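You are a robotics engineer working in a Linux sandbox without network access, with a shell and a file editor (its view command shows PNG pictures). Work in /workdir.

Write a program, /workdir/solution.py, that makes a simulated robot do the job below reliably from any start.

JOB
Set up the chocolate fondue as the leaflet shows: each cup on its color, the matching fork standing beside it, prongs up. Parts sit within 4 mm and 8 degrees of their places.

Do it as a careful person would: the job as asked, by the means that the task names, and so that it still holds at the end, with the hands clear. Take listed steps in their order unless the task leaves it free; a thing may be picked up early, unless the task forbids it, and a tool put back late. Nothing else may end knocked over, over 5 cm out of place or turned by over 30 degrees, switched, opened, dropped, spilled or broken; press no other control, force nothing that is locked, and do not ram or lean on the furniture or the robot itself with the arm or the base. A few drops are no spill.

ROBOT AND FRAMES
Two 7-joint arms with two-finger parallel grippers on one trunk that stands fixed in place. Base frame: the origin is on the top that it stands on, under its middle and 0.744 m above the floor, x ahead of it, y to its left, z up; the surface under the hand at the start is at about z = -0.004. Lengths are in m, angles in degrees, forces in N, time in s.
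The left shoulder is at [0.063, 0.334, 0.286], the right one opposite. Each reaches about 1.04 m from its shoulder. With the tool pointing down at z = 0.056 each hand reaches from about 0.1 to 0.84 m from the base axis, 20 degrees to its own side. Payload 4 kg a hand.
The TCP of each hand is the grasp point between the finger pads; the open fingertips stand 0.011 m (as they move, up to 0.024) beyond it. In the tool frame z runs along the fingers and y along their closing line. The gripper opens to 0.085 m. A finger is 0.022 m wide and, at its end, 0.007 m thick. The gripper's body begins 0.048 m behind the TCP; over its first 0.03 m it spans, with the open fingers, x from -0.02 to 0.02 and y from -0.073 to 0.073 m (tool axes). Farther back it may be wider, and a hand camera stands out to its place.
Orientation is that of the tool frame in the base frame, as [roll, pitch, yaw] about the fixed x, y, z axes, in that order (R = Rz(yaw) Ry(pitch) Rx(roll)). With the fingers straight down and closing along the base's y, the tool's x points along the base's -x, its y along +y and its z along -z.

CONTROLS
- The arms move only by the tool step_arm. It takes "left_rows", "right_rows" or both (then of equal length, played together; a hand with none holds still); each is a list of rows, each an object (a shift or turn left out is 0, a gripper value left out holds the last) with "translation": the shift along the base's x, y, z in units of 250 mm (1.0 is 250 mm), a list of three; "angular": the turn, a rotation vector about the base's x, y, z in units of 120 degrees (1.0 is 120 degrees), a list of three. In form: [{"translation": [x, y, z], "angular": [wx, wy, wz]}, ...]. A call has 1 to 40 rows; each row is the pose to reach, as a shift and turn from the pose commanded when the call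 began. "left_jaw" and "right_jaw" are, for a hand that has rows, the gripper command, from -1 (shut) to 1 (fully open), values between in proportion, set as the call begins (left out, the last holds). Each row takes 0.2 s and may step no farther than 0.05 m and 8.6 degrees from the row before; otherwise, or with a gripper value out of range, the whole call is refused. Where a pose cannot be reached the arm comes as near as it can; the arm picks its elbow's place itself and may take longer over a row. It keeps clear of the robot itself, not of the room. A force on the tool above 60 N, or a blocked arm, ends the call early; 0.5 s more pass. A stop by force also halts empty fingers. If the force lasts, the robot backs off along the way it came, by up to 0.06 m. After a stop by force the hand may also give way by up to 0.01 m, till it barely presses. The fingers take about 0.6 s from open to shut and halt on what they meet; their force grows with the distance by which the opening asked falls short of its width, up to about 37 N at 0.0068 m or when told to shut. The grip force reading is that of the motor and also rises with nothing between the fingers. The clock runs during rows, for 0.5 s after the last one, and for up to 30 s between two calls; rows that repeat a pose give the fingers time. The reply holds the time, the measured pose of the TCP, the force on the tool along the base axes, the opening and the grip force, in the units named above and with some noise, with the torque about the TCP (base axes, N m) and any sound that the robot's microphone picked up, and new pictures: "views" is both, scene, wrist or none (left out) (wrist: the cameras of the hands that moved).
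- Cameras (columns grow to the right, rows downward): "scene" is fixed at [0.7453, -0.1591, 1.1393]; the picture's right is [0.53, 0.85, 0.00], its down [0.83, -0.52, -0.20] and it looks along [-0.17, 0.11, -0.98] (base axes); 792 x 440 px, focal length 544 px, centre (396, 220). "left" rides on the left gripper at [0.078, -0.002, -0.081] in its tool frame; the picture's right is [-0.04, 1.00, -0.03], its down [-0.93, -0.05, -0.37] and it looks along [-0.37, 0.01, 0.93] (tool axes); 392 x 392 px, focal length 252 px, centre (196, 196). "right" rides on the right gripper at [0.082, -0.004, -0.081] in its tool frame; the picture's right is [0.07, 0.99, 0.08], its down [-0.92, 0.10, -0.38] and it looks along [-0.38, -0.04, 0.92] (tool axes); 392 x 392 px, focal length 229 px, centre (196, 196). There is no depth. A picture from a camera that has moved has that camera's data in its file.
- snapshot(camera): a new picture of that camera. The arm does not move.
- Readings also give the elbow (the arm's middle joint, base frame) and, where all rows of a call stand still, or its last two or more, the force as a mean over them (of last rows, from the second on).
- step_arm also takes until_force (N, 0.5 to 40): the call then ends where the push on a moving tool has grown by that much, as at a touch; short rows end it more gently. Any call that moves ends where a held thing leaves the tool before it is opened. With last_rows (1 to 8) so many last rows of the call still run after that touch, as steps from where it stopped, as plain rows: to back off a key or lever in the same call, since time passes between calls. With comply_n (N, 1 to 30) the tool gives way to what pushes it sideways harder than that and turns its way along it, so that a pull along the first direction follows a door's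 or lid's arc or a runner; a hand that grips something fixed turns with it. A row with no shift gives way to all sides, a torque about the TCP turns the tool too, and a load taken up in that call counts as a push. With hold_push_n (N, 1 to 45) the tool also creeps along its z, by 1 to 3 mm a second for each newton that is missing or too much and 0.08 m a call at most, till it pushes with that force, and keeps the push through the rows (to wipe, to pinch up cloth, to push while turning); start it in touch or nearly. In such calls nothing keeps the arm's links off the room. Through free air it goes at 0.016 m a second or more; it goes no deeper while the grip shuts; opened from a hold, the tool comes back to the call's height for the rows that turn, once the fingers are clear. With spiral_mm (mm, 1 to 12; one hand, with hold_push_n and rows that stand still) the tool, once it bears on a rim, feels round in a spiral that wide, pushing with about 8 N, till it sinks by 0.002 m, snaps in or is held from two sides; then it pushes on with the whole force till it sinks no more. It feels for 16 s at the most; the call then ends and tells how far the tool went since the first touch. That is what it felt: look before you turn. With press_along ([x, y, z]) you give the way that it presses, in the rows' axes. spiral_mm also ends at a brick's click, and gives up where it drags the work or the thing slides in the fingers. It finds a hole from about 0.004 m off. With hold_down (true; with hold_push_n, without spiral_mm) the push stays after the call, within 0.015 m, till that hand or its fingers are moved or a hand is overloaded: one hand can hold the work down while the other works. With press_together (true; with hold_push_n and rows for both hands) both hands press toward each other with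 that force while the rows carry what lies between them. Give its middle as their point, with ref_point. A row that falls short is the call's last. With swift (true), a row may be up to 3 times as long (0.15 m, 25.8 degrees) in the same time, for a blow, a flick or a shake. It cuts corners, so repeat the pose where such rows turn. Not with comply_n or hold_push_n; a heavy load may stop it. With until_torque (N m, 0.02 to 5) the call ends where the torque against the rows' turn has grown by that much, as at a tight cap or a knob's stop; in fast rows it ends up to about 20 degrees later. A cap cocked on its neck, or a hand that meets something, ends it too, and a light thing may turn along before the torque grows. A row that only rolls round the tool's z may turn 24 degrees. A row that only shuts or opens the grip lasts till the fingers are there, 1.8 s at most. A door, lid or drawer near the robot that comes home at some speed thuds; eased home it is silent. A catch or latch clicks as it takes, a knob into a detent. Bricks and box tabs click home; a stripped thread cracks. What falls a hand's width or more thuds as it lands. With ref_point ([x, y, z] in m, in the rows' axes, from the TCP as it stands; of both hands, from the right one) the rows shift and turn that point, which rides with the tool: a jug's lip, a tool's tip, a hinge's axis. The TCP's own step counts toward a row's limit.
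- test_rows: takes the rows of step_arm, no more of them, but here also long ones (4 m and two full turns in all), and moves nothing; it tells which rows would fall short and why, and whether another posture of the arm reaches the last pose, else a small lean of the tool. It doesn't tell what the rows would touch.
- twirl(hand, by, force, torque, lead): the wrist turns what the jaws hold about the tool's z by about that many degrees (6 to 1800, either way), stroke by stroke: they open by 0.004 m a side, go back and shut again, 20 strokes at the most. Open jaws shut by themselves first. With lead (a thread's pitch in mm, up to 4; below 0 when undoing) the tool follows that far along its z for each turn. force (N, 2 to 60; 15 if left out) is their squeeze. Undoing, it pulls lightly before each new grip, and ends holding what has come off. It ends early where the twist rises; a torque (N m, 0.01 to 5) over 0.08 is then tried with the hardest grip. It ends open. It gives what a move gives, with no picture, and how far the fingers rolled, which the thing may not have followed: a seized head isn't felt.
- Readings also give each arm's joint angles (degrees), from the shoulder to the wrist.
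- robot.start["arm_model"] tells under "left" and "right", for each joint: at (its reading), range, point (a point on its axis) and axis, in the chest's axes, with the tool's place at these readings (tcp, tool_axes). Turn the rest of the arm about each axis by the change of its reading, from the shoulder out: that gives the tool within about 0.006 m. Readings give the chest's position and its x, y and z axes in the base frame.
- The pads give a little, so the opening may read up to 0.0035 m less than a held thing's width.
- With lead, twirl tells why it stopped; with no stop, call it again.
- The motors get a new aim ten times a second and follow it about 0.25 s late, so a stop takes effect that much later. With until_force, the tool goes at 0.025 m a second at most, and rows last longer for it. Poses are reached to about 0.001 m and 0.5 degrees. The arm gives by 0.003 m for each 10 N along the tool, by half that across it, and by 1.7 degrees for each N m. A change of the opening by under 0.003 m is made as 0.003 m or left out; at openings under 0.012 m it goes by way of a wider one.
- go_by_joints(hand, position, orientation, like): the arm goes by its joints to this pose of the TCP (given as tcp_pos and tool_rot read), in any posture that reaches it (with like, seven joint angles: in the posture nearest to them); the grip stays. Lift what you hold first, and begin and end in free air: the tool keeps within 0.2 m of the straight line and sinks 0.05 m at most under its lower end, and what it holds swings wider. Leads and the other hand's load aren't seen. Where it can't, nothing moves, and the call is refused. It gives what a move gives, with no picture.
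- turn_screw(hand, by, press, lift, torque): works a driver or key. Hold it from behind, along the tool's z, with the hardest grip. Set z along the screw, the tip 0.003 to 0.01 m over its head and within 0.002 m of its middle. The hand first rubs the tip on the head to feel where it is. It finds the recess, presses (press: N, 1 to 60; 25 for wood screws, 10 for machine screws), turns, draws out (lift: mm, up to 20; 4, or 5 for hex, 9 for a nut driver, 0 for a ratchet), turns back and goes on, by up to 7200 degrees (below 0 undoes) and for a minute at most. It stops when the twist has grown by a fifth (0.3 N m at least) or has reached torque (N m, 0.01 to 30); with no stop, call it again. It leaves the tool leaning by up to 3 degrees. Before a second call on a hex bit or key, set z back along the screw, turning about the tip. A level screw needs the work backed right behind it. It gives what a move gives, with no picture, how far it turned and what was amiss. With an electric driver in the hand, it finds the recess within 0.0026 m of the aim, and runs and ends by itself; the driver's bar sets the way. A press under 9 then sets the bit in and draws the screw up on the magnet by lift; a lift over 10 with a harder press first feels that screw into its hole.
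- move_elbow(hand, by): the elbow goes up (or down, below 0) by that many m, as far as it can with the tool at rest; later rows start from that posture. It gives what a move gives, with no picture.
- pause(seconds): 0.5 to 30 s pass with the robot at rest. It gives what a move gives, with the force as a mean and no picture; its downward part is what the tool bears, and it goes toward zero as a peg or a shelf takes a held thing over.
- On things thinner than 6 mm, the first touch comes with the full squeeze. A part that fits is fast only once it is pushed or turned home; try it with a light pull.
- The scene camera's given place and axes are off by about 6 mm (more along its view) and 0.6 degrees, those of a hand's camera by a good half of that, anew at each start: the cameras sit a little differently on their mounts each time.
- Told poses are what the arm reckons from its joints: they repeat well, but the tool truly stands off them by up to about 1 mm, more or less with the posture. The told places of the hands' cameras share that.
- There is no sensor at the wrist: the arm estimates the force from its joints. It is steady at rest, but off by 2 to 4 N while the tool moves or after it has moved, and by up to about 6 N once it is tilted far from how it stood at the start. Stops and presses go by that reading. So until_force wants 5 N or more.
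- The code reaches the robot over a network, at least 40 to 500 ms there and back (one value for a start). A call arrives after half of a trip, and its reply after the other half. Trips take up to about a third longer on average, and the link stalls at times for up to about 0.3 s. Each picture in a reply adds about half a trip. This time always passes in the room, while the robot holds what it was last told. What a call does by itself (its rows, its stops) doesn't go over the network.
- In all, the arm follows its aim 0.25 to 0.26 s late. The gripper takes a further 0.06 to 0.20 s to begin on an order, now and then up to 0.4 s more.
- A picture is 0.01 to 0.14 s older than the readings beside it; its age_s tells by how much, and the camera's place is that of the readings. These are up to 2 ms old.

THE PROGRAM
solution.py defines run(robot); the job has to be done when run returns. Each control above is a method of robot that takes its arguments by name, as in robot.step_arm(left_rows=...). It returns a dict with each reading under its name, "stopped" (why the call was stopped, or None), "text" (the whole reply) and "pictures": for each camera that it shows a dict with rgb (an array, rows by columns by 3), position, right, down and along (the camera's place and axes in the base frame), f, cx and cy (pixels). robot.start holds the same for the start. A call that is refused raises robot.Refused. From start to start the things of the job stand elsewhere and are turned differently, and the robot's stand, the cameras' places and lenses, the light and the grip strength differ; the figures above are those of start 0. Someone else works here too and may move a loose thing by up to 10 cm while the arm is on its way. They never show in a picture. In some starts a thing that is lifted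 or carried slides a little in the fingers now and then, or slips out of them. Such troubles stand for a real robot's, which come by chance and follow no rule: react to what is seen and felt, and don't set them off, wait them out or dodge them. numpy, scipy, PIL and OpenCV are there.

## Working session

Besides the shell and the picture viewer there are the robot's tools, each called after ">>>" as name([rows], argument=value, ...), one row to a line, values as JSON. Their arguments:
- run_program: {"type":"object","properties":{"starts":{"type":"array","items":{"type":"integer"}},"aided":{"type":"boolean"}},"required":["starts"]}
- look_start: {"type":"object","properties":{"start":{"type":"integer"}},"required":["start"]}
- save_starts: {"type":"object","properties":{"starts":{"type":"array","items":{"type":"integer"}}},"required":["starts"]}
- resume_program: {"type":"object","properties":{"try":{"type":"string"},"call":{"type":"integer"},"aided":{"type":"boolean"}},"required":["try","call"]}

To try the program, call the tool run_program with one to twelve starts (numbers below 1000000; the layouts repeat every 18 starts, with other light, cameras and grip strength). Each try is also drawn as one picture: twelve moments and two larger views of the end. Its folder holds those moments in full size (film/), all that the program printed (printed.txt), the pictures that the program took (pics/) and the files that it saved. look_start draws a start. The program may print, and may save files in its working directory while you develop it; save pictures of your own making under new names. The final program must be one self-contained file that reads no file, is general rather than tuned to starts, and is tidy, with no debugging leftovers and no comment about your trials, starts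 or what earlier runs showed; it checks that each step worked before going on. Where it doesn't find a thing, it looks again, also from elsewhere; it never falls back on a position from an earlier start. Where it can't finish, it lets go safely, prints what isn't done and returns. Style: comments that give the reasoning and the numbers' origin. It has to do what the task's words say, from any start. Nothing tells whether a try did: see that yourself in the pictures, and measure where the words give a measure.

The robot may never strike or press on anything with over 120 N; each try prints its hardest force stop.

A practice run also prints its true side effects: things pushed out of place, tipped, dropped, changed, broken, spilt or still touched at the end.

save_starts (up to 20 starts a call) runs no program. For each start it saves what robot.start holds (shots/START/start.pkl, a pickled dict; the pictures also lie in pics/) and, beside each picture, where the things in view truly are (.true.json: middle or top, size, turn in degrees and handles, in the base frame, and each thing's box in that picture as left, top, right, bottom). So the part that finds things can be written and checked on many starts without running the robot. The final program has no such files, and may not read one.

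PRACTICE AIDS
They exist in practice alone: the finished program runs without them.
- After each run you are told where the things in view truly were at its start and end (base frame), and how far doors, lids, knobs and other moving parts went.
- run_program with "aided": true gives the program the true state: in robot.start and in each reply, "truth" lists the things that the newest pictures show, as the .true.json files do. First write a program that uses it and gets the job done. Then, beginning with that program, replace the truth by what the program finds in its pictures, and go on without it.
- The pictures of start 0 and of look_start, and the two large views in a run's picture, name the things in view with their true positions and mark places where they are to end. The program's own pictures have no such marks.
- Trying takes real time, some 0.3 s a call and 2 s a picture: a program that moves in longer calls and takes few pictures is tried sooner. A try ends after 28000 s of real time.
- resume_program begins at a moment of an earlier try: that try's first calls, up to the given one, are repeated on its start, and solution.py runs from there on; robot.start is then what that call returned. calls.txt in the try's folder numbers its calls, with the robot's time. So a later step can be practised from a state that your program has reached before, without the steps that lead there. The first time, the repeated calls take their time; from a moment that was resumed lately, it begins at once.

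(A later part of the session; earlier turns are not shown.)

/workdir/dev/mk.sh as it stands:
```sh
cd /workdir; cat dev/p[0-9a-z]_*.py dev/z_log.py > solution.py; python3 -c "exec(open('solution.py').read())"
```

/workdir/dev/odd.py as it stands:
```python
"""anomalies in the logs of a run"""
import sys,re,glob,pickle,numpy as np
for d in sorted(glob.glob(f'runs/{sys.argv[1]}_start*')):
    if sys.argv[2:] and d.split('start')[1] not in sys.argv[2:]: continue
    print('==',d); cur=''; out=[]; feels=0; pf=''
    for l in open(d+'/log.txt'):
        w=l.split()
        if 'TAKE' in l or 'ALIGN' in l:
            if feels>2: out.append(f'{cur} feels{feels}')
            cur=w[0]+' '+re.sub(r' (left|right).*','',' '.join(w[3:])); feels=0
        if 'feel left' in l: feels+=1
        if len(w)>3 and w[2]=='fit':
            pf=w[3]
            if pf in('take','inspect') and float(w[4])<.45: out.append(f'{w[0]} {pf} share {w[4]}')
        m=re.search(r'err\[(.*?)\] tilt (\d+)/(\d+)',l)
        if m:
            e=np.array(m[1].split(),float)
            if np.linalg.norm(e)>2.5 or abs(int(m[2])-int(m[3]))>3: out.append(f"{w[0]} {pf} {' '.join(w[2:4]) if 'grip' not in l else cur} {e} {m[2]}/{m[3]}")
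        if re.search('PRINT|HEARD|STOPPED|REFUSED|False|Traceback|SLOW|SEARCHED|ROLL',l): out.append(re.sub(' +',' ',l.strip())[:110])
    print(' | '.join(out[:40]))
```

>>> run_program(starts=[76,77,78,79,80,81,82,83], aided=true)

```text
start 76: the program ran to its end; ended at 1396 s after 751 calls; force stops 0; side effects: none; picture: runs/023_start76/film.png
truly, at the start (base frame, m): fondue board middle [0.564, -0.076, 0.005], turned 79.0 degrees; candle holder middle [0.572, 0.184, 0.005], turned -33.0 degrees; tea light middle [0.594, 0.231, 0.005], turned -54.0 degrees; stand post middle [0.624, 0.291, 0.036], turned -76.0 degrees; stand post middle [0.586, 0.301, 0.036], turned 121.0 degrees; stand post middle [0.635, 0.328, 0.036], turned -114.0 degrees; stand post middle [0.597, 0.339, 0.036], turned -82.0 degrees; pot rest middle [0.486, 0.344, 0.008], turned -99.0 degrees; fondue pot middle [0.459, 0.241, 0.026], turned -123.0 degrees; red dipping cup middle [0.662, 0.233, 0.014], turned 67.0 degrees; red fondue fork middle [0.443, -0.421, 0.003], turned -95.0 degrees; orange dipping cup middle [0.6, -0.424, 0.015], turned -17.0 degrees; orange fondue fork middle [0.452, -0.317, 0.003], turned 87.0 degrees; yellow dipping cup middle [0.707, 0.306, 0.014], turned -166.0 degrees; yellow fondue fork middle [0.436, -0.494, 0.003], turned -95.0 degrees; green dipping cup middle [0.602, -0.484, 0.015], turned -60.0 degrees
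truly, at the end (base frame, m): fondue board middle [0.564, -0.076, 0.005], turned 79.0 degrees; stand post middle [0.597, -0.126, 0.04], turned -160.0 degrees; stand post middle [0.53, -0.026, 0.04], turned -164.0 degrees; stand post middle [0.613, -0.041, 0.04], turned -107.0 degrees; pot rest middle [0.564, -0.076, 0.073], turned 79.0 degrees; fondue pot middle [0.588, -0.078, 0.098], turned 82.0 degrees; red dipping cup middle [0.486, -0.167, 0.027], turned 86.0 degrees; red fondue fork middle [0.478, -0.212, 0.087], turned 80.0 degrees; orange dipping cup middle [0.544, -0.177, 0.027], turned 47.0 degrees; orange fondue fork middle [0.536, -0.223, 0.087], turned -101.0 degrees; yellow dipping cup middle [0.604, -0.188, 0.027], turned 139.0 degrees; yellow fondue fork middle [0.594, -0.233, 0.087], turned -101.0 degrees; green dipping cup middle [0.525, 0.037, 0.027], turned -10.0 degrees; green fondue fork middle [0.533, 0.082, 0.087], turned 79.0 degrees; blue dipping cup middle [0.583, 0.026, 0.027], turned 50.0 degrees; blue fondue fork middle [0.591, 0.071, 0.087], turned 79.0 degrees
185 DROP holder [ 0.564 -0.076  0.101]
189 holder: dropped
321 DROP post [0.611 0.143 0.15 ]
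325 post: dropped
594 DROP red fork [ 0.473 -0.386  0.332]
598 red fork: dropped
751 The fondue is set up.
calls 751 clock 1395.5 cpu 328

start 77: the program ran to its end; ended at 3562 s after 1278 calls; force stops 0; side effects: none; picture: runs/023_start77/film.png
truly, at the start (base frame, m): fondue board middle [0.462, -0.02, 0.004], turned 87.0 degrees; candle holder middle [0.545, 0.243, 0.005], turned 90.0 degrees; tea light middle [0.565, 0.305, 0.004], turned 95.0 degrees; stand post middle [0.593, 0.363, 0.038], turned 108.0 degrees; stand post middle [0.552, 0.371, 0.038], turned -112.0 degrees; stand post middle [0.601, 0.404, 0.038], turned 28.0 degrees; stand post middle [0.559, 0.412, 0.038], turned -143.0 degrees; pot rest middle [0.448, 0.408, 0.008], turned -101.0 degrees; fondue pot middle [0.425, 0.272, 0.027], turned -97.0 degrees; red dipping cup middle [0.657, 0.317, 0.015], turned 91.0 degrees; red fondue fork middle [0.456, -0.37, 0.003], turned -96.0 degrees; orange dipping cup middle [0.619, -0.355, 0.015], turned -50.0 degrees; orange fondue fork middle [0.467, -0.258, 0.003], turned 92.0 degrees; yellow dipping cup middle [0.675, 0.376, 0.015], turned 18.0 degrees; yellow fondue fork middle [0.448, -0.443, 0.003], turned -96.0 degrees; green dipping cup middle [0.616, -0.443, 0.015], turned 9.0 degrees
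truly, at the end (base frame, m): fondue board middle [0.462, -0.02, 0.004], turned 87.0 degrees; candle holder middle [0.462, -0.021, 0.019], turned 28.0 degrees; tea light middle [0.463, -0.02, 0.027], turned 1.0 degrees; stand post middle [0.324, -0.1, -0.002], turned -131.0 degrees; stand post middle [0.414, -0.063, 0.042], turned 166.0 degrees; stand post middle [0.536, 0.313, 0.002], turned -21.0 degrees; stand post middle [0.576, 0.39, 0.018], turned 88.0 degrees; pot rest middle [0.448, 0.408, 0.008], turned -101.0 degrees; fondue pot middle [0.425, 0.272, 0.027], turned -97.0 degrees; red dipping cup middle [0.393, -0.129, 0.029], turned -2.0 degrees; red fondue fork middle [0.456, -0.37, 0.003], turned -96.0 degrees; orange dipping cup middle [0.456, -0.131, 0.029], turned 7.0 degrees; orange fondue fork middle [0.467, -0.258, 0.003], turned 92.0 degrees; yellow dipping cup middle [0.52, -0.135, 0.029], turned 0.0 degrees; yellow fondue fork middle [0.448, -0.443, 0.003], turned -96.0 degrees; green dipping cup middle [0.405, 0.095, 0.029], turned 81.0 degrees
220 DROP post [ 0.414 -0.064  0.153]
224 post: dropped
345 post: the arm fell short
474 post: the arm fell short
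648 post: the arm fell short
857 post: the arm fell short
1051 post: stopped (left hand): the held thing left the tool; the commanded pose is now the measured one
1275 post: it is no longer where it was
1278 Not done: post, post, post, post, rest, pot, blue fork, orange fork, purple fork, green fork, yellow fork, red fork
calls 1278 clock 3562.2 cpu 1972

start 78: the program ran to its end; ended at 1351 s after 679 calls; force stops 0; side effects: none; picture: runs/023_start78/film.png
truly, at the start (base frame, m): fondue board middle [0.532, -0.087, 0.003], turned 173.0 degrees; candle holder middle [0.543, 0.17, 0.003], turned 68.0 degrees; tea light middle [0.427, 0.08, -0.001], turned 7.0 degrees; stand post middle [0.573, 0.28, 0.034], turned 56.0 degrees; stand post middle [0.508, 0.298, 0.034], turned -20.0 degrees; stand post middle [0.578, 0.342, 0.034], turned 92.0 degrees; stand post middle [0.521, 0.361, 0.034], turned -35.0 degrees; pot rest middle [0.436, 0.353, 0.006], turned -104.0 degrees; fondue pot middle [0.441, 0.236, 0.024], turned -109.0 degrees; red dipping cup middle [0.633, 0.244, 0.012], turned 130.0 degrees; red fondue fork middle [0.465, -0.415, 0.001], turned -95.0 degrees; orange dipping cup middle [0.633, -0.417, 0.012], turned 15.0 degrees; orange fondue fork middle [0.485, -0.296, 0.001], turned -95.0 degrees; yellow dipping cup middle [0.642, 0.313, 0.012], turned 155.0 degrees; yellow fondue fork middle [0.458, -0.49, 0.001], turned -95.0 degrees; green dipping cup middle [0.637, -0.483, 0.012], turned -127.0 degrees
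truly, at the end (base frame, m): fondue board middle [0.532, -0.087, 0.003], turned 173.0 degrees; stand post middle [0.58, -0.05, 0.038], turned 20.0 degrees; stand post middle [0.495, -0.039, 0.038], turned 54.0 degrees; pot rest middle [0.532, -0.087, 0.072], turned 173.0 degrees; fondue pot middle [0.536, -0.065, 0.097], turned 174.0 degrees; red dipping cup middle [0.629, -0.159, 0.025], turned 132.0 degrees; red fondue fork middle [0.675, -0.165, 0.086], turned 173.0 degrees; orange dipping cup middle [0.636, -0.101, 0.025], turned 127.0 degrees; orange fondue fork middle [0.683, -0.106, 0.086], turned -7.0 degrees; yellow dipping cup middle [0.644, -0.04, 0.025], turned 103.0 degrees; yellow fondue fork middle [0.689, -0.047, 0.086], turned -7.0 degrees; green dipping cup middle [0.421, -0.135, 0.025], turned -87.0 degrees; green fondue fork middle [0.376, -0.128, 0.086], turned 173.0 degrees; blue dipping cup middle [0.429, -0.075, 0.025], turned -162.0 degrees; blue fondue fork middle [0.382, -0.069, 0.086], turned -7.0 degrees; purple dipping cup middle [0.436, -0.016, 0.025], turned -3.0 degrees
80 DROP red cup [ 0.668 -0.025  0.1  ]
84 red cup: dropped
532 DROP green fork [ 0.478 -0.383  0.219]
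536 green fork: dropped
679 The fondue is set up.
calls 679 clock 1351.0 cpu 202

start 79: the program ran to its end; ended at 1496 s after 816 calls; force stops 0; side effects: fd cup yellow was dropped, not set down; picture: runs/023_start79/film.png
truly, at the start (base frame, m): fondue board middle [0.507, -0.116, 0.005], turned 176.0 degrees; candle holder middle [0.524, 0.225, 0.005], turned 99.0 degrees; tea light middle [0.525, 0.288, 0.005], turned 175.0 degrees; stand post middle [0.552, 0.349, 0.037], turned -124.0 degrees; stand post middle [0.514, 0.357, 0.037], turned 125.0 degrees; stand post middle [0.56, 0.388, 0.037], turned 99.0 degrees; stand post middle [0.502, 0.398, 0.037], turned -120.0 degrees; pot rest middle [0.418, 0.392, 0.009], turned -104.0 degrees; fondue pot middle [0.427, 0.28, 0.026], turned -128.0 degrees; red dipping cup middle [0.599, 0.309, 0.014], turned -63.0 degrees; red fondue fork middle [0.42, -0.39, 0.003], turned -93.0 degrees; orange dipping cup middle [0.601, -0.365, 0.014], turned 61.0 degrees; orange fondue fork middle [0.437, -0.271, 0.003], turned 87.0 degrees; yellow dipping cup middle [0.607, 0.37, 0.014], turned -108.0 degrees; yellow fondue fork middle [0.417, -0.469, 0.003], turned -93.0 degrees; green dipping cup middle [0.591, -0.452, 0.014], turned 25.0 degrees
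truly, at the end (base frame, m): fondue board middle [0.507, -0.116, 0.005], turned 176.0 degrees; stand post middle [0.553, -0.076, 0.04], turned -147.0 degrees; stand post middle [0.547, -0.161, 0.04], turned 2.0 degrees; stand post middle [0.468, -0.07, 0.04], turned -169.0 degrees; pot rest middle [0.508, -0.116, 0.074], turned 86.0 degrees; fondue pot middle [0.509, -0.092, 0.099], turned 178.0 degrees; red dipping cup middle [0.607, -0.183, 0.027], turned -38.0 degrees; red fondue fork middle [0.652, -0.186, 0.088], turned 176.0 degrees; orange dipping cup middle [0.611, -0.123, 0.027], turned 67.0 degrees; orange fondue fork middle [0.657, -0.127, 0.088], turned 176.0 degrees; yellow dipping cup middle [0.615, -0.065, 0.027], turned 174.0 degrees; yellow fondue fork middle [0.66, -0.068, 0.088], turned -4.0 degrees; green dipping cup middle [0.4, -0.168, 0.027], turned 64.0 degrees; green fondue fork middle [0.354, -0.165, 0.088], turned -4.0 degrees; blue dipping cup middle [0.404, -0.109, 0.027], turned 57.0 degrees; blue fondue fork middle [0.359, -0.105, 0.088], turned -4.0 degrees
112 DROP yellow cup [ 0.615 -0.065  0.111]
116 yellow cup: dropped
240 DROP holder [0.552 0.05  0.091]
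244 holder: dropped
520 DROP red fork [ 0.48  -0.362  0.267]
524 red fork: dropped
816 The fondue is set up.
calls 816 clock 1495.7 cpu 197

start 80: the program ran to its end; ended at 2854 s after 1068 calls; force stops 0; side effects: fd cup red was dropped, not set down; picture: runs/023_start80/film.png
truly, at the start (base frame, m): fondue board middle [0.478, -0.083, 0.008], turned 71.0 degrees; candle holder middle [0.535, 0.158, 0.008], turned -104.0 degrees; tea light middle [0.549, 0.224, 0.008], turned -159.0 degrees; stand post middle [0.577, 0.256, 0.04], turned -24.0 degrees; stand post middle [0.518, 0.252, 0.04], turned -10.0 degrees; stand post middle [0.588, 0.294, 0.04], turned -34.0 degrees; stand post middle [0.551, 0.306, 0.04], turned 102.0 degrees; pot rest middle [0.446, 0.313, 0.011], turned -107.0 degrees; fondue pot middle [0.43, 0.195, 0.029], turned -107.0 degrees; red dipping cup middle [0.634, 0.197, 0.017], turned -55.0 degrees; red fondue fork middle [0.342, -0.447, 0.006], turned -96.0 degrees; orange dipping cup middle [0.525, -0.443, 0.017], turned 10.0 degrees; orange fondue fork middle [0.364, -0.334, 0.006], turned 79.0 degrees; yellow dipping cup middle [0.666, 0.266, 0.017], turned -135.0 degrees; yellow fondue fork middle [0.334, -0.522, 0.006], turned -96.0 degrees; green dipping cup middle [0.511, -0.526, 0.017], turned -6.0 degrees
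truly, at the end (base frame, m): fondue board middle [0.478, -0.083, 0.008], turned 71.0 degrees; candle holder middle [0.478, -0.084, 0.021], turned -122.0 degrees; tea light middle [0.515, 0.015, 0.035], turned -103.0 degrees; stand post middle [0.577, 0.256, 0.04], turned -24.0 degrees; stand post middle [0.518, 0.252, 0.04], turned -10.0 degrees; stand post middle [0.588, 0.294, 0.04], turned -34.0 degrees; stand post middle [0.551, 0.306, 0.04], turned 102.0 degrees; pot rest middle [0.446, 0.313, 0.011], turned -107.0 degrees; fondue pot middle [0.43, 0.195, 0.029], turned -107.0 degrees; red dipping cup middle [0.387, -0.163, 0.03], turned -132.0 degrees; red fondue fork middle [0.342, -0.447, 0.006], turned -96.0 degrees; orange dipping cup middle [0.444, -0.182, 0.03], turned 33.0 degrees; orange fondue fork middle [0.364, -0.334, 0.006], turned 79.0 degrees; yellow dipping cup middle [0.5, -0.202, 0.03], turned -152.0 degrees; yellow fondue fork middle [0.334, -0.522, 0.006], turned -96.0 degrees; green dipping cup middle [0.456, 0.036, 0.03], turned 79.0 degrees
82 DROP red cup [ 0.386 -0.162  0.113]
86 red cup: dropped
168 yellow cup: it is no longer where it was
302 holder: stopped (left hand): the held thing left the tool; the commanded pose is now the measured one
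384 DROP tea light [0.523 0.012 0.113]
388 tea light: dropped
484 tea light: no hand can take it
583 tea light: no hand can take it
700 tea light: the fingers did not close on it
820 tea light: no hand can take it
937 tea light: the fingers did not close on it
1065 tea light: the fingers did not close on it
1068 Not done: tea light, post, post, post, post, rest, pot, blue fork, orange fork, purple fork, green fork, yellow fork, red fork
calls 1068 clock 2854.3 cpu 1141

start 81: the program ran to its end; ended at 2676 s after 1253 calls; force stops 0; side effects: none; picture: runs/023_start81/film.png
truly, at the start (base frame, m): fondue board middle [0.527, 0.052, 0.005], turned -7.0 degrees; candle holder middle [0.538, 0.351, 0.006], turned -87.0 degrees; tea light middle [0.528, 0.411, 0.005], turned -110.0 degrees; stand post middle [0.529, 0.464, 0.039], turned 178.0 degrees; stand post middle [0.467, 0.444, 0.039], turned -173.0 degrees; stand post middle [0.52, 0.505, 0.039], turned 163.0 degrees; stand post middle [0.479, 0.495, 0.039], turned -123.0 degrees; pot rest middle [0.369, 0.443, 0.009], turned -75.0 degrees; fondue pot middle [0.421, 0.329, 0.028], turned -83.0 degrees; red dipping cup middle [0.601, 0.431, 0.016], turned 42.0 degrees; red fondue fork middle [0.501, -0.301, 0.004], turned -86.0 degrees; orange dipping cup middle [0.665, -0.27, 0.016], turned -76.0 degrees; orange fondue fork middle [0.499, -0.182, 0.004], turned -90.0 degrees; yellow dipping cup middle [0.596, 0.521, 0.016], turned -179.0 degrees; yellow fondue fork middle [0.506, -0.376, 0.004], turned -86.0 degrees; green dipping cup middle [0.686, -0.335, 0.016], turned -118.0 degrees
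truly, at the end (base frame, m): fondue board middle [0.519, 0.051, 0.005], turned -9.0 degrees; candle holder middle [0.52, 0.051, 0.02], turned -170.0 degrees; tea light middle [0.52, 0.051, 0.028], turned 121.0 degrees; stand post middle [0.467, 0.013, 0.043], turned 30.0 degrees; stand post middle [0.624, 0.469, 0.003], turned 175.0 degrees; stand post middle [0.524, 0.473, 0.055], turned -5.0 degrees; stand post middle [0.481, 0.103, 0.043], turned -175.0 degrees; pot rest middle [0.369, 0.443, 0.009], turned -75.0 degrees; fondue pot middle [0.421, 0.329, 0.028], turned -83.0 degrees; red dipping cup middle [0.42, 0.13, 0.029], turned 49.0 degrees; red fondue fork middle [0.501, -0.301, 0.004], turned -86.0 degrees; orange dipping cup middle [0.41, 0.068, 0.029], turned 51.0 degrees; orange fondue fork middle [0.499, -0.182, 0.004], turned -90.0 degrees; yellow dipping cup middle [0.4, 0.005, 0.029], turned 98.0 degrees; yellow fondue fork middle [0.506, -0.376, 0.004], turned -86.0 degrees; green dipping cup middle [0.638, 0.097, 0.029], turned -123.0 degrees
137 green cup: the fingers did not close on it
319 DROP post [0.476 0.012 0.14 ]
323 post: dropped
528 post: it does not go in
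655 post: the arm fell short
787 post: the arm fell short
880 post: the arm fell short
1094 post: it does not go in
1250 post: the arm fell short
1253 Not done: post, post, post, rest, pot, blue fork, orange fork, green fork, purple fork, red fork, yellow fork
calls 1253 clock 2676.4 cpu 860

start 82: the program ran to its end; ended at 1483 s after 781 calls; force stops 0; side effects: none; picture: runs/023_start82/film.png
truly, at the start (base frame, m): fondue board middle [0.439, -0.021, 0.006], turned 67.0 degrees; candle holder middle [0.581, 0.174, 0.006], turned -67.0 degrees; tea light middle [0.598, 0.273, 0.006], turned 148.0 degrees; stand post middle [0.613, 0.309, 0.037], turned 146.0 degrees; stand post middle [0.575, 0.318, 0.037], turned -136.0 degrees; stand post middle [0.623, 0.346, 0.037], turned -178.0 degrees; stand post middle [0.585, 0.356, 0.037], turned 46.0 degrees; pot rest middle [0.481, 0.358, 0.009], turned -104.0 degrees; fondue pot middle [0.481, 0.245, 0.027], turned 89.0 degrees; red dipping cup middle [0.663, 0.243, 0.015], turned -130.0 degrees; red fondue fork middle [0.401, -0.397, 0.004], turned -106.0 degrees; orange dipping cup middle [0.572, -0.432, 0.015], turned 99.0 degrees; orange fondue fork middle [0.441, -0.299, 0.004], turned 76.0 degrees; yellow dipping cup middle [0.673, 0.331, 0.015], turned 113.0 degrees; yellow fondue fork middle [0.379, -0.471, 0.004], turned -106.0 degrees; green dipping cup middle [0.535, -0.509, 0.015], turned 87.0 degrees
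truly, at the end (base frame, m): fondue board middle [0.439, -0.021, 0.006], turned 67.0 degrees; stand post middle [0.495, 0.002, 0.041], turned -175.0 degrees; pot rest middle [0.439, -0.02, 0.074], turned 157.0 degrees; fondue pot middle [0.46, -0.03, 0.1], turned 66.0 degrees; red dipping cup middle [0.344, -0.093, 0.028], turned -124.0 degrees; red fondue fork middle [0.326, -0.135, 0.088], turned -113.0 degrees; orange dipping cup middle [0.399, -0.117, 0.028], turned 100.0 degrees; orange fondue fork middle [0.381, -0.159, 0.088], turned -113.0 degrees; yellow dipping cup middle [0.454, -0.139, 0.028], turned 74.0 degrees; yellow fondue fork middle [0.436, -0.181, 0.088], turned -113.0 degrees; green dipping cup middle [0.425, 0.098, 0.028], turned 155.0 degrees; green fondue fork middle [0.442, 0.14, 0.088], turned 67.0 degrees; blue dipping cup middle [0.48, 0.075, 0.028], turned 170.0 degrees; blue fondue fork middle [0.498, 0.118, 0.088], turned 67.0 degrees; purple dipping cup middle [0.535, 0.051, 0.028], turned -118.0 degrees; purple fondue fork middle [0.553, 0.093, 0.088], turned 67.0 degrees
99 DROP orange cup [ 0.398 -0.116  0.111]
103 orange cup: dropped
266 DROP tea light [0.511 0.064 0.111]
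270 tea light: dropped
533 DROP purple fork [ 0.482 -0.136  0.217]
537 purple fork: dropped
781 The fondue is set up.
calls 781 clock 1483.1 cpu 342

start 83: the program ran to its end; ended at 1340 s after 678 calls; force stops 0; side effects: none; picture: runs/023_start83/film.png
truly, at the start (base frame, m): fondue board middle [0.473, 0.036, 0.006], turned 175.0 degrees; candle holder middle [0.538, 0.324, 0.006], turned -45.0 degrees; tea light middle [0.61, 0.227, 0.002], turned -67.0 degrees; stand post middle [0.529, 0.455, 0.039], turned 107.0 degrees; stand post middle [0.501, 0.421, 0.039], turned 109.0 degrees; stand post middle [0.522, 0.496, 0.039], turned 35.0 degrees; stand post middle [0.455, 0.489, 0.039], turned -94.0 degrees; pot rest middle [0.373, 0.436, 0.009], turned -80.0 degrees; fondue pot middle [0.42, 0.325, 0.028], turned -92.0 degrees; red dipping cup middle [0.609, 0.432, 0.016], turned -51.0 degrees; red fondue fork middle [0.453, -0.281, 0.003], turned -92.0 degrees; orange dipping cup middle [0.615, -0.276, 0.016], turned 18.0 degrees; orange fondue fork middle [0.464, -0.171, 0.003], turned 95.0 degrees; yellow dipping cup middle [0.576, 0.506, 0.016], turned 8.0 degrees; yellow fondue fork middle [0.451, -0.353, 0.003], turned -92.0 degrees; green dipping cup middle [0.615, -0.347, 0.016], turned 136.0 degrees
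truly, at the end (base frame, m): fondue board middle [0.473, 0.036, 0.006], turned 175.0 degrees; stand post middle [0.522, 0.077, 0.043], turned 17.0 degrees; stand post middle [0.514, -0.013, 0.043], turned 44.0 degrees; pot rest middle [0.473, 0.037, 0.079], turned 175.0 degrees; fondue pot middle [0.475, 0.061, 0.105], turned 175.0 degrees; red dipping cup middle [0.577, -0.037, 0.029], turned -41.0 degrees; red fondue fork middle [0.626, -0.041, 0.094], turned 175.0 degrees; orange dipping cup middle [0.583, 0.027, 0.029], turned 34.0 degrees; orange fondue fork middle [0.632, 0.022, 0.094], turned 175.0 degrees; yellow dipping cup middle [0.589, 0.089, 0.029], turned -71.0 degrees; yellow fondue fork middle [0.637, 0.085, 0.094], turned -5.0 degrees; green dipping cup middle [0.358, -0.016, 0.029], turned 176.0 degrees; green fondue fork middle [0.308, -0.012, 0.094], turned 175.0 degrees; blue dipping cup middle [0.363, 0.046, 0.029], turned 166.0 degrees; blue fondue fork middle [0.314, 0.05, 0.094], turned 175.0 degrees; purple dipping cup middle [0.369, 0.11, 0.029], turned -30.0 degrees
99 DROP orange cup [0.583 0.025 0.111]
103 orange cup: dropped
415 DROP blue fork [ 0.464 -0.308  0.223]
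419 blue fork: dropped
678 The fondue is set up.
calls 678 clock 1340.0 cpu 178
```

```bash
cd /workdir && sh dev/mk.sh && wc -l dev/p*.py && python3 dev/odd.py 023 77 81 | cut -c1-220 | head -120
```

```text
   83 dev/p1_geom.py
  107 dev/p2_kin.py
   89 dev/p3_shapes.py
  208 dev/p4_arm.py
  108 dev/p5_view.py
  192 dev/p6_fit.py
   75 dev/p7_board.py
   71 dev/p8_kinds.py
  304 dev/p9_scene.py
  110 dev/pa_plan.py
  323 dev/pb_job.py
 1670 total
== runs/023_start77
76 take share 0.42 | 220 383 PRINT DROP post [ 0.414 -0.064 0.153] | 224 388 PRINT post: dropped | 253 sightings post err[ [ -8.  -41.   -0.1] 0/0 | 264 466 SEARCHED post [0.592 0.363 0.039] err[-0.5 0.4 0.9] tilt 0/0 ya
== runs/023_start81
71 sightings post err[20.9 [20.9 10.5 -0.7] 0/0 | 137 270 PRINT green cup: the fingers did not close on it | 167 sightings post err[20.9 [20.9 10.7 -0.6] 0/0 | 177 357 SEARCHED green cup [ 0.669 -0.274 0.015] err[-0.3 -0
```

```bash
cd /workdir && cat dev/pb_job.py
```

```text
# ---------------------------------------------------------------- moving one part

class Transfer:
    """One part's way in one hand, from where it is to its seat or to another place."""

    def __init__(self, scene, part, chosen):
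        self.scene, self.part, self.arm, self.grasp = scene, part, chosen.arm, chosen.grasp
        # The full grip would crush the tea light's foil cup; 2 mm of squeeze give about 10 N.
        self.squeezed = self.grasp.width - 2 * MM if part.sort == "light" else 0

    def holding(self):
        opening, width = self.arm.opening, self.grasp.width
        return opening > self.squeezed + 0.6 * MM and abs(opening - width) < 2 * MM + 0.2 * width

    def take(self):
        scene, part, arm, grasp = self.scene, self.part, self.arm, self.grasp
        arm.set_opening(grasp.opening)
        scene.travel(arm, (part.pose @ grasp.tool).shifted(HOVER * Z), drop=HOVER)
        pose, share = scene.refit(part, [arm.picture()], (1.2, 1.2, 0.3, 0, 0, 1.5))
        if share < 0.3:
            raise Trouble("it is no longer where it was")
        part.pose, tool = pose, pose @ grasp.tool
        arm.move(tool.shifted(0.034 * Z))
        blocked = arm.feel(tool) > 2.5 * MM
        if not blocked:
            arm.set_opening(self.squeezed)
        if blocked or not self.holding():
            part.failed.append(tool)
            self.let_go()
            raise Trouble("the fingers met something" if blocked else "the fingers did not close on it")
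        # Closing has centred it between the fingers; otherwise it is where the picture showed it.
        off = tool.inverse()(arm.pose.p) * (1, 0, 1)
        arm.load = Thing(part.kind, grasp.tool.inverse().shifted(-off))
        part.origin, part.pose, part.aligned = part.origin or pose, None, False
        arm.move(tool.shifted(0.03 * Z), step=0.015)

    def check_grip(self, view):
        """Find the part between the fingers, where it may have slid or swung along their pads."""
        arm, kind = self.arm, self.part.kind
        if not self.holding():
            raise Trouble("it has slipped out")
        # The pot always sags a little. Other parts seldom move, so it takes a better fit to show that
        # they slid down, and a far better one for other ways, which one picture can't well tell apart.
        firm = (1, 2, 1, 2.5, 1, 2) if kind.name == "pot" else (0.4, 0.2, 0.4, 0.1, 0.3, 0.1)
        found = []
        for moved, doubt in ((0, 0), ((0, 0, 5, 0, 0, 0), 0.05), ((5, 0, 5, 0, 6, 0), 0.3)):
            pose, share = fit(kind.features + kind.pointer, arm.pose @ arm.load.pose, [view],
                              np.maximum(firm, moved), Pose(arm.pose.p, pad_axes(arm.pose)))
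            found.append((share - doubt, pose))
        arm.load.pose = arm.pose.inverse() @ max(found, key=merit_of)[1]

    def hover_over(self, goal):
        """Bring the part, as it now sits in the hand, over the goal. Returns the tool's pose there."""
        arm = self.arm
        grasp = self.grasp._replace(tool=arm.load.pose.inverse())
        tools, cost = placings(arm, self.part, grasp, goal, self.scene.things())
        there = np.array([norm(tool.p + HOVER * Z - arm.pose.p) < 0.02
                          and norm(rotvec(tool.R @ arm.pose.R.T)) < 8 for tool in tools])
        best = np.argmin(cost - 3 * there)
        if np.isinf(cost[best]):
            raise Trouble("held like this it can't be put there")
        if not there[best]:
            self.scene.travel(arm, tools[best].shifted(HOVER * Z), drop=HOVER)
        return tools[best]

    def aim_at_seat(self):
        """Hover over the seat and look at part and board. Returns the tool pose that seats it."""
        scene = self.scene
        for _ in range(2):
            self.hover_over(scene.board.pose @ self.part.seat)
            view = self.arm.picture()
            self.check_grip(view)
            board = scene.sight_board(view)
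            if board:
                break
            scene.find_board(scene.look_around(scene.board.pose.p, arm=self.arm))
        return self.hover_over((board or scene.board.pose) @ self.part.seat)

    def insert(self):
        """Lower the part into its seat. Where it lands on the edge, aim anew and try all round."""
        part, arm = self.part, self.arm
        above, beyond = (part.sink + 5 * MM) * Z, 7 * MM
        # The camera looks along the pads, so in that direction the part's place is least sure.
        around = sorted(itertools.product(range(-4, 5), range(-2, 3), [0]),
                        key=lambda steps: steps[0] ** 2 + 5 * steps[1] ** 2)
        for count in (1, 7, 27):
            tool, edge = self.aim_at_seat(), part.sink
            for offset in part.play * np.array(around[:count]) @ pad_axes(tool).T:
                arm.move(tool.shifted(offset + above), step=0.02)
                short = arm.feel(tool.shifted(offset - beyond * Z)) - beyond
                if 2 * MM < short < part.sink - 3 * MM:
                    # It has entered but binds. The arm has given way toward the hole: go on from there.
                    short = arm.feel(Pose(np.append(arm.pose.p[:2], tool.p[2] - beyond), tool.R)) - beyond
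                if not self.holding():
                    raise Trouble("it has slipped out")
                edge = max(edge, short)  # if it has slid down unseen, it meets the edge sooner too
                if -6 * MM < short < min(edge - part.sink / 2, 9 * MM):
                    return self.let_go()
                arm.move(tool.shifted(offset + above))
            arm.move(tool.shifted(HOVER * Z))
        raise Trouble("it does not go in")

    def set_down(self, place):
        self.hover_over(place)
        self.check_grip(self.arm.picture())
        tool = self.hover_over(place)
        self.arm.move(tool.shifted(0.02 * Z))
        self.arm.feel(tool.shifted(-6 * MM * Z))
        self.let_go()

    def let_go(self):
        arm = self.arm
        if arm.load and self.holding():
            self.part.pose = arm.pose @ arm.load.pose
        arm.load = None
        arm.set_opening(self.grasp.opening)
        arm.move(arm.aim.shifted(0.015 * Z - BACK_OFF * arm.aim.axis), step=0.02)

    def give_up(self):
        """Get the hand empty: put the part back where it came from, or else straight down."""
        if self.arm.load and self.holding():
            try:
                self.set_down(self.part.origin)
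            except Trouble:
                for _ in range(6):
                    if not self.holding() or self.arm.feel(self.arm.aim.shifted(-0.07 * Z)) > 3 * MM:
                        break
        if self.arm.load:
            self.let_go()


# ---------------------------------------------------------------- the job

def stopover(scene, part, goal, limit):
    """A place to lay the part down and take it anew, if that costs less than the limit."""
    things, best = scene.things(without=part), (limit, None, None)
    places = [part.pose] + [other.origin for other in scene.parts if other.sort == part.sort and other.origin]
    for place, spin in itertools.product(places, (180, 0, 90, 270)):
        place = spun(place, spin, place(part.kind.height / 2 * Z))
        if gaps(things, place(part.kind.skin)[None] + 4 * MM * Z).min() > 2 * MM:
            onward = plan(scene.arms, part, place, goal, things)
            there = onward and onward.cost < best[0] and plan(scene.arms, part, part.pose, place, things)
            if there and there.cost + onward.cost < best[0]:
                best = there.cost + onward.cost, there, place
    return best[1:]


def misplacement(scene, part, pose):
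    """How far a part is from its seat, as a share of the 4 mm and 8 degrees that are allowed."""
    off = (scene.board.pose @ part.seat).inverse() @ pose
    period = 360 if part.sort == "pot" else part.kind.period
    turned = abs(wrap(heading(off.R[:, 0]), period)) if period else 0
    return max(norm(off(part.kind.middle) - part.kind.middle) / (4 * MM), angle_between(off.axis, Z) / 8,
               turned / 8)


def inspect(scene, part, views):
    """Note whether a part is on its seat. If these pictures leave a doubt, look from close by."""
    # How deep it sits was felt. One that has left its seat since then stands aside or leans.
    part.pose.p[2] = scene.board.pose(part.seat.p)[2]
    sunk = 0 if part.sort == "rest" else part.sink
    # The fit errs by a quarter of what is allowed. A part that has passed once gets the benefit of that.
    limits = 0.7, 1.0 if part.seated else 0.75
    for close, limit in zip((False, True), limits):
        views = scene.look_around(part.centre, 0.2) if close else views
        pose, share = scene.refit(part, views, (1.5, 1.5, 0.3, 1, 1, 1.5), sunk)
        part.seated = share > 0.3 and misplacement(scene, part, pose) < limit
        if part.seated or close:
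            part.pose = pose if share > 0.3 else None
            return part.seated


def review(scene):
    """Check all seated parts that are in sight; the others are under the one that they carry."""
    on_board = [part for part in scene.parts if part.seated]
    sorts = {part.sort for part in on_board}
    covered_by = {"holder": "light", "light": "rest", "post": "rest", "rest": "pot"}
    views = scene.look_around(scene.board.pose.p, 0.34)
    scene.find_board(views)
    return all([inspect(scene, part, views) for part in on_board if covered_by.get(part.sort) not in sorts])


def roll_clear(scene, part):
    """A fallen part has come to rest against something: roll it off, shut fingertips on its back."""
    things = scene.things(without=part)
    options = [(np.inf,) * 4]
    for arm, sense, spin, along in itertools.product(scene.arms, (1, -1), (0, 180), (0, -0.02, 0.02)):
        way = sense * unit(np.cross(Z, part.pose.axis))
        if gaps(things, part.pose(part.kind.skin)[None] + 0.012 * way + 4 * MM * Z).min() > 0:
            # The fingertips are 22 mm wide; this puts 4 mm of that on the near side of its back.
            tip = part.centre + along * part.pose.axis + part.kind.radius * Z + 7 * MM * way
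            tool = Pose(tip + fingertip(0) * Z, tool_rotation(heading(way) + spin))
            options.append((rate(arm, [tool], 0, things)[0] + 100 * abs(along), arm, tool, way))
    cost, arm, tool, way = min(options, key=lambda option: option[0])
    if np.isfinite(cost):
        arm.set_opening(0)
        scene.travel(arm, tool.shifted(HOVER * Z), drop=HOVER)
        for stroke in (0.007, 0.014):  # it rolls half as far as the fingers go
            arm.move(tool.shifted(8 * MM * Z))
            arm.feel(tool.shifted(-5 * MM * Z))
            arm.move(arm.aim.shifted(stroke * way - MM * Z), step=MM)
            arm.move(arm.aim.shifted(8 * MM * Z), step=2 * MM)
        arm.move(tool.shifted(HOVER * Z))


def move_part(scene, part):
    """One go at a part: onto its seat or, where no grasp suits both ends, to a stopover."""
    if part.pose is None:
        raise Trouble("it is not to be found")
    goal, found = scene.board.pose @ part.seat, part.pose
    if misplacement(scene, part, found) < 1 and inspect(scene, part, []):
        return  # it was only taken for misplaced
    part.pose = found
    chosen, place = plan(scene.arms, part, part.pose, goal, scene.things(without=part)), None
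    if chosen is None or chosen.cost > 11:
        first_leg, place = stopover(scene, part, goal, chosen.cost if chosen else np.inf)
        chosen = first_leg or chosen
    lying_rod = part.sort in ("post", "fork") and abs(part.pose.axis[2]) < 0.3
    if lying_rod and (chosen is None or len(part.failed) > 1):
        roll_clear(scene, part)
        part.failed.clear()
        raise Trouble("there was no room for the fingers")
    if chosen is None:
        raise Trouble("no hand can take it")
    transfer = Transfer(scene, part, chosen)
    try:
        transfer.take()
        if place:
            return transfer.set_down(place)
        transfer.insert()
    except Trouble:
        transfer.give_up()
        raise
    # From where the hand is now, the fingers may hide the pot's handle.
    views = scene.look_around(part.centre) if part.sort == "pot" else [chosen.arm.picture()]
    if not inspect(scene, part, views):
        raise Trouble("it does not sit right")


def align_prongs(scene, fork):
    """Pinch the fork's flat head from above and twist it into line with the board."""
    goal, things = scene.board.pose @ fork.seat, scene.things(without=fork)
    off = heading(goal.R.T @ fork.pose.R[:, 0])
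    # The pads square up a head that is within some 40 degrees of them. Otherwise they halt on its
    # edges, 8 mm apart, and it stands crosswise to what was thought.
    for guess in (off, off + 90, off + 45, off - 45):
        options = []
        for arm, spin, tilt in itertools.product(scene.arms, (90, 270), range(-45, 46, 15)):
            R = tool_rotation(spin, tilt)
            grasp = Grasp(Pose(178 * fork.kind.size * Z - 0.018 * R[:, 2], R), 0, 0.024, abs(tilt) / 15)
            way = [goal @ Pose(R=turn(Z, t)) @ grasp.tool for t in np.linspace(wrap(guess, 180), 0, 13)]
            options.append((grasp.cost + rate(arm, way, grasp.opening, things).max(), arm, way))
        cost, arm, way = min(options, key=lambda option: option[0])
        if np.isinf(cost):
            continue
        arm.set_opening(grasp.opening)
        scene.travel(arm, way[0].shifted(HOVER * Z), drop=HOVER)
        if scene.refit(fork, [arm.picture()], (1.5, 1.5, 1, 1, 1, 0))[1] < 0.15:
            raise Trouble("it is no longer where it was")
        arm.move(way[0].shifted(0.024 * Z))
        if arm.feel(way[0]) < 3 * MM:
            arm.set_opening(0)
        flat = MM < arm.opening < 3 * MM
        if flat:
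            arm.move(*way[1:])
        arm.set_opening(grasp.opening)
        arm.move(arm.aim.shifted(0.045 * Z))
        if flat:
            fork.pose, fork.aligned = goal, True
            return
    raise Trouble("its prongs could not be turned")


def open_steps(scene):
    """What is still to do, in the leaflet's order, as (action, part)."""
    # The hand comes to a fork's hole from the side, so the middle holes go first, then the far ones.
    forks = sorted(scene.parts[-6:], key=lambda fork: (
        abs(fork.seat.p[1]) > MM, -norm(scene.board.pose(fork.seat.p) - scene.arms[1].chain.shoulder)))
    return ([(move_part, part) for part in scene.parts[:-6] + forks if not part.seated]
            + [(align_prongs, fork) for fork in forks if fork.seated and not fork.aligned])


def set_up(scene):
    """Work off the steps. After a setback, look at everything anew, each time from another side."""
    spins, setbacks, stale = (0, 0, 40, -40, 20, -20, 60), 0, False
    for _ in range(80):  # the job has 27 steps if all goes well
        action, part = next(iter(open_steps(scene)), (None, None))
        try:
            if not scene.parts:
                scene.survey(spins[setbacks])
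            elif stale:
                scene.look_again(part, spins[setbacks])
                review(scene)
            elif action:
                action(scene, part)
                setbacks = 0 if part.seated else setbacks
            elif review(scene):
                return
            stale = False
        except Trouble as trouble:
            print(f"{part.kind.name if part else 'board'}: {trouble}")
            setbacks, stale = setbacks + 1, True
            if setbacks == len(spins):
                return


def run(robot):
    arms = [Arm(robot, side) for side in ("left", "right")]
    scene = Scene(arms)
    try:
        for arm in arms:
            arm.move(arm.aim.shifted(max(0.36 - arm.aim.p[2], 0) * Z))  # over the leaflet's top
            arm.hop(*arm.chain.sweep(arm.aim, arm.joints, arm.home, arm.posture(arm.home)))
        set_up(scene)
        for arm in arms:
            arm.travel(arm.home, scene.things())
    except Trouble as trouble:
        print(f"An arm could not move clear: {trouble}")
    undone = [part.kind.name + "'s prongs" * (action is align_prongs) for action, part in open_steps(scene)]
    if undone or not scene.parts:
        print("Not done:", ", ".join(undone) or "everything, since the board was not found")
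    else:
        print("The fondue is set up.")
```

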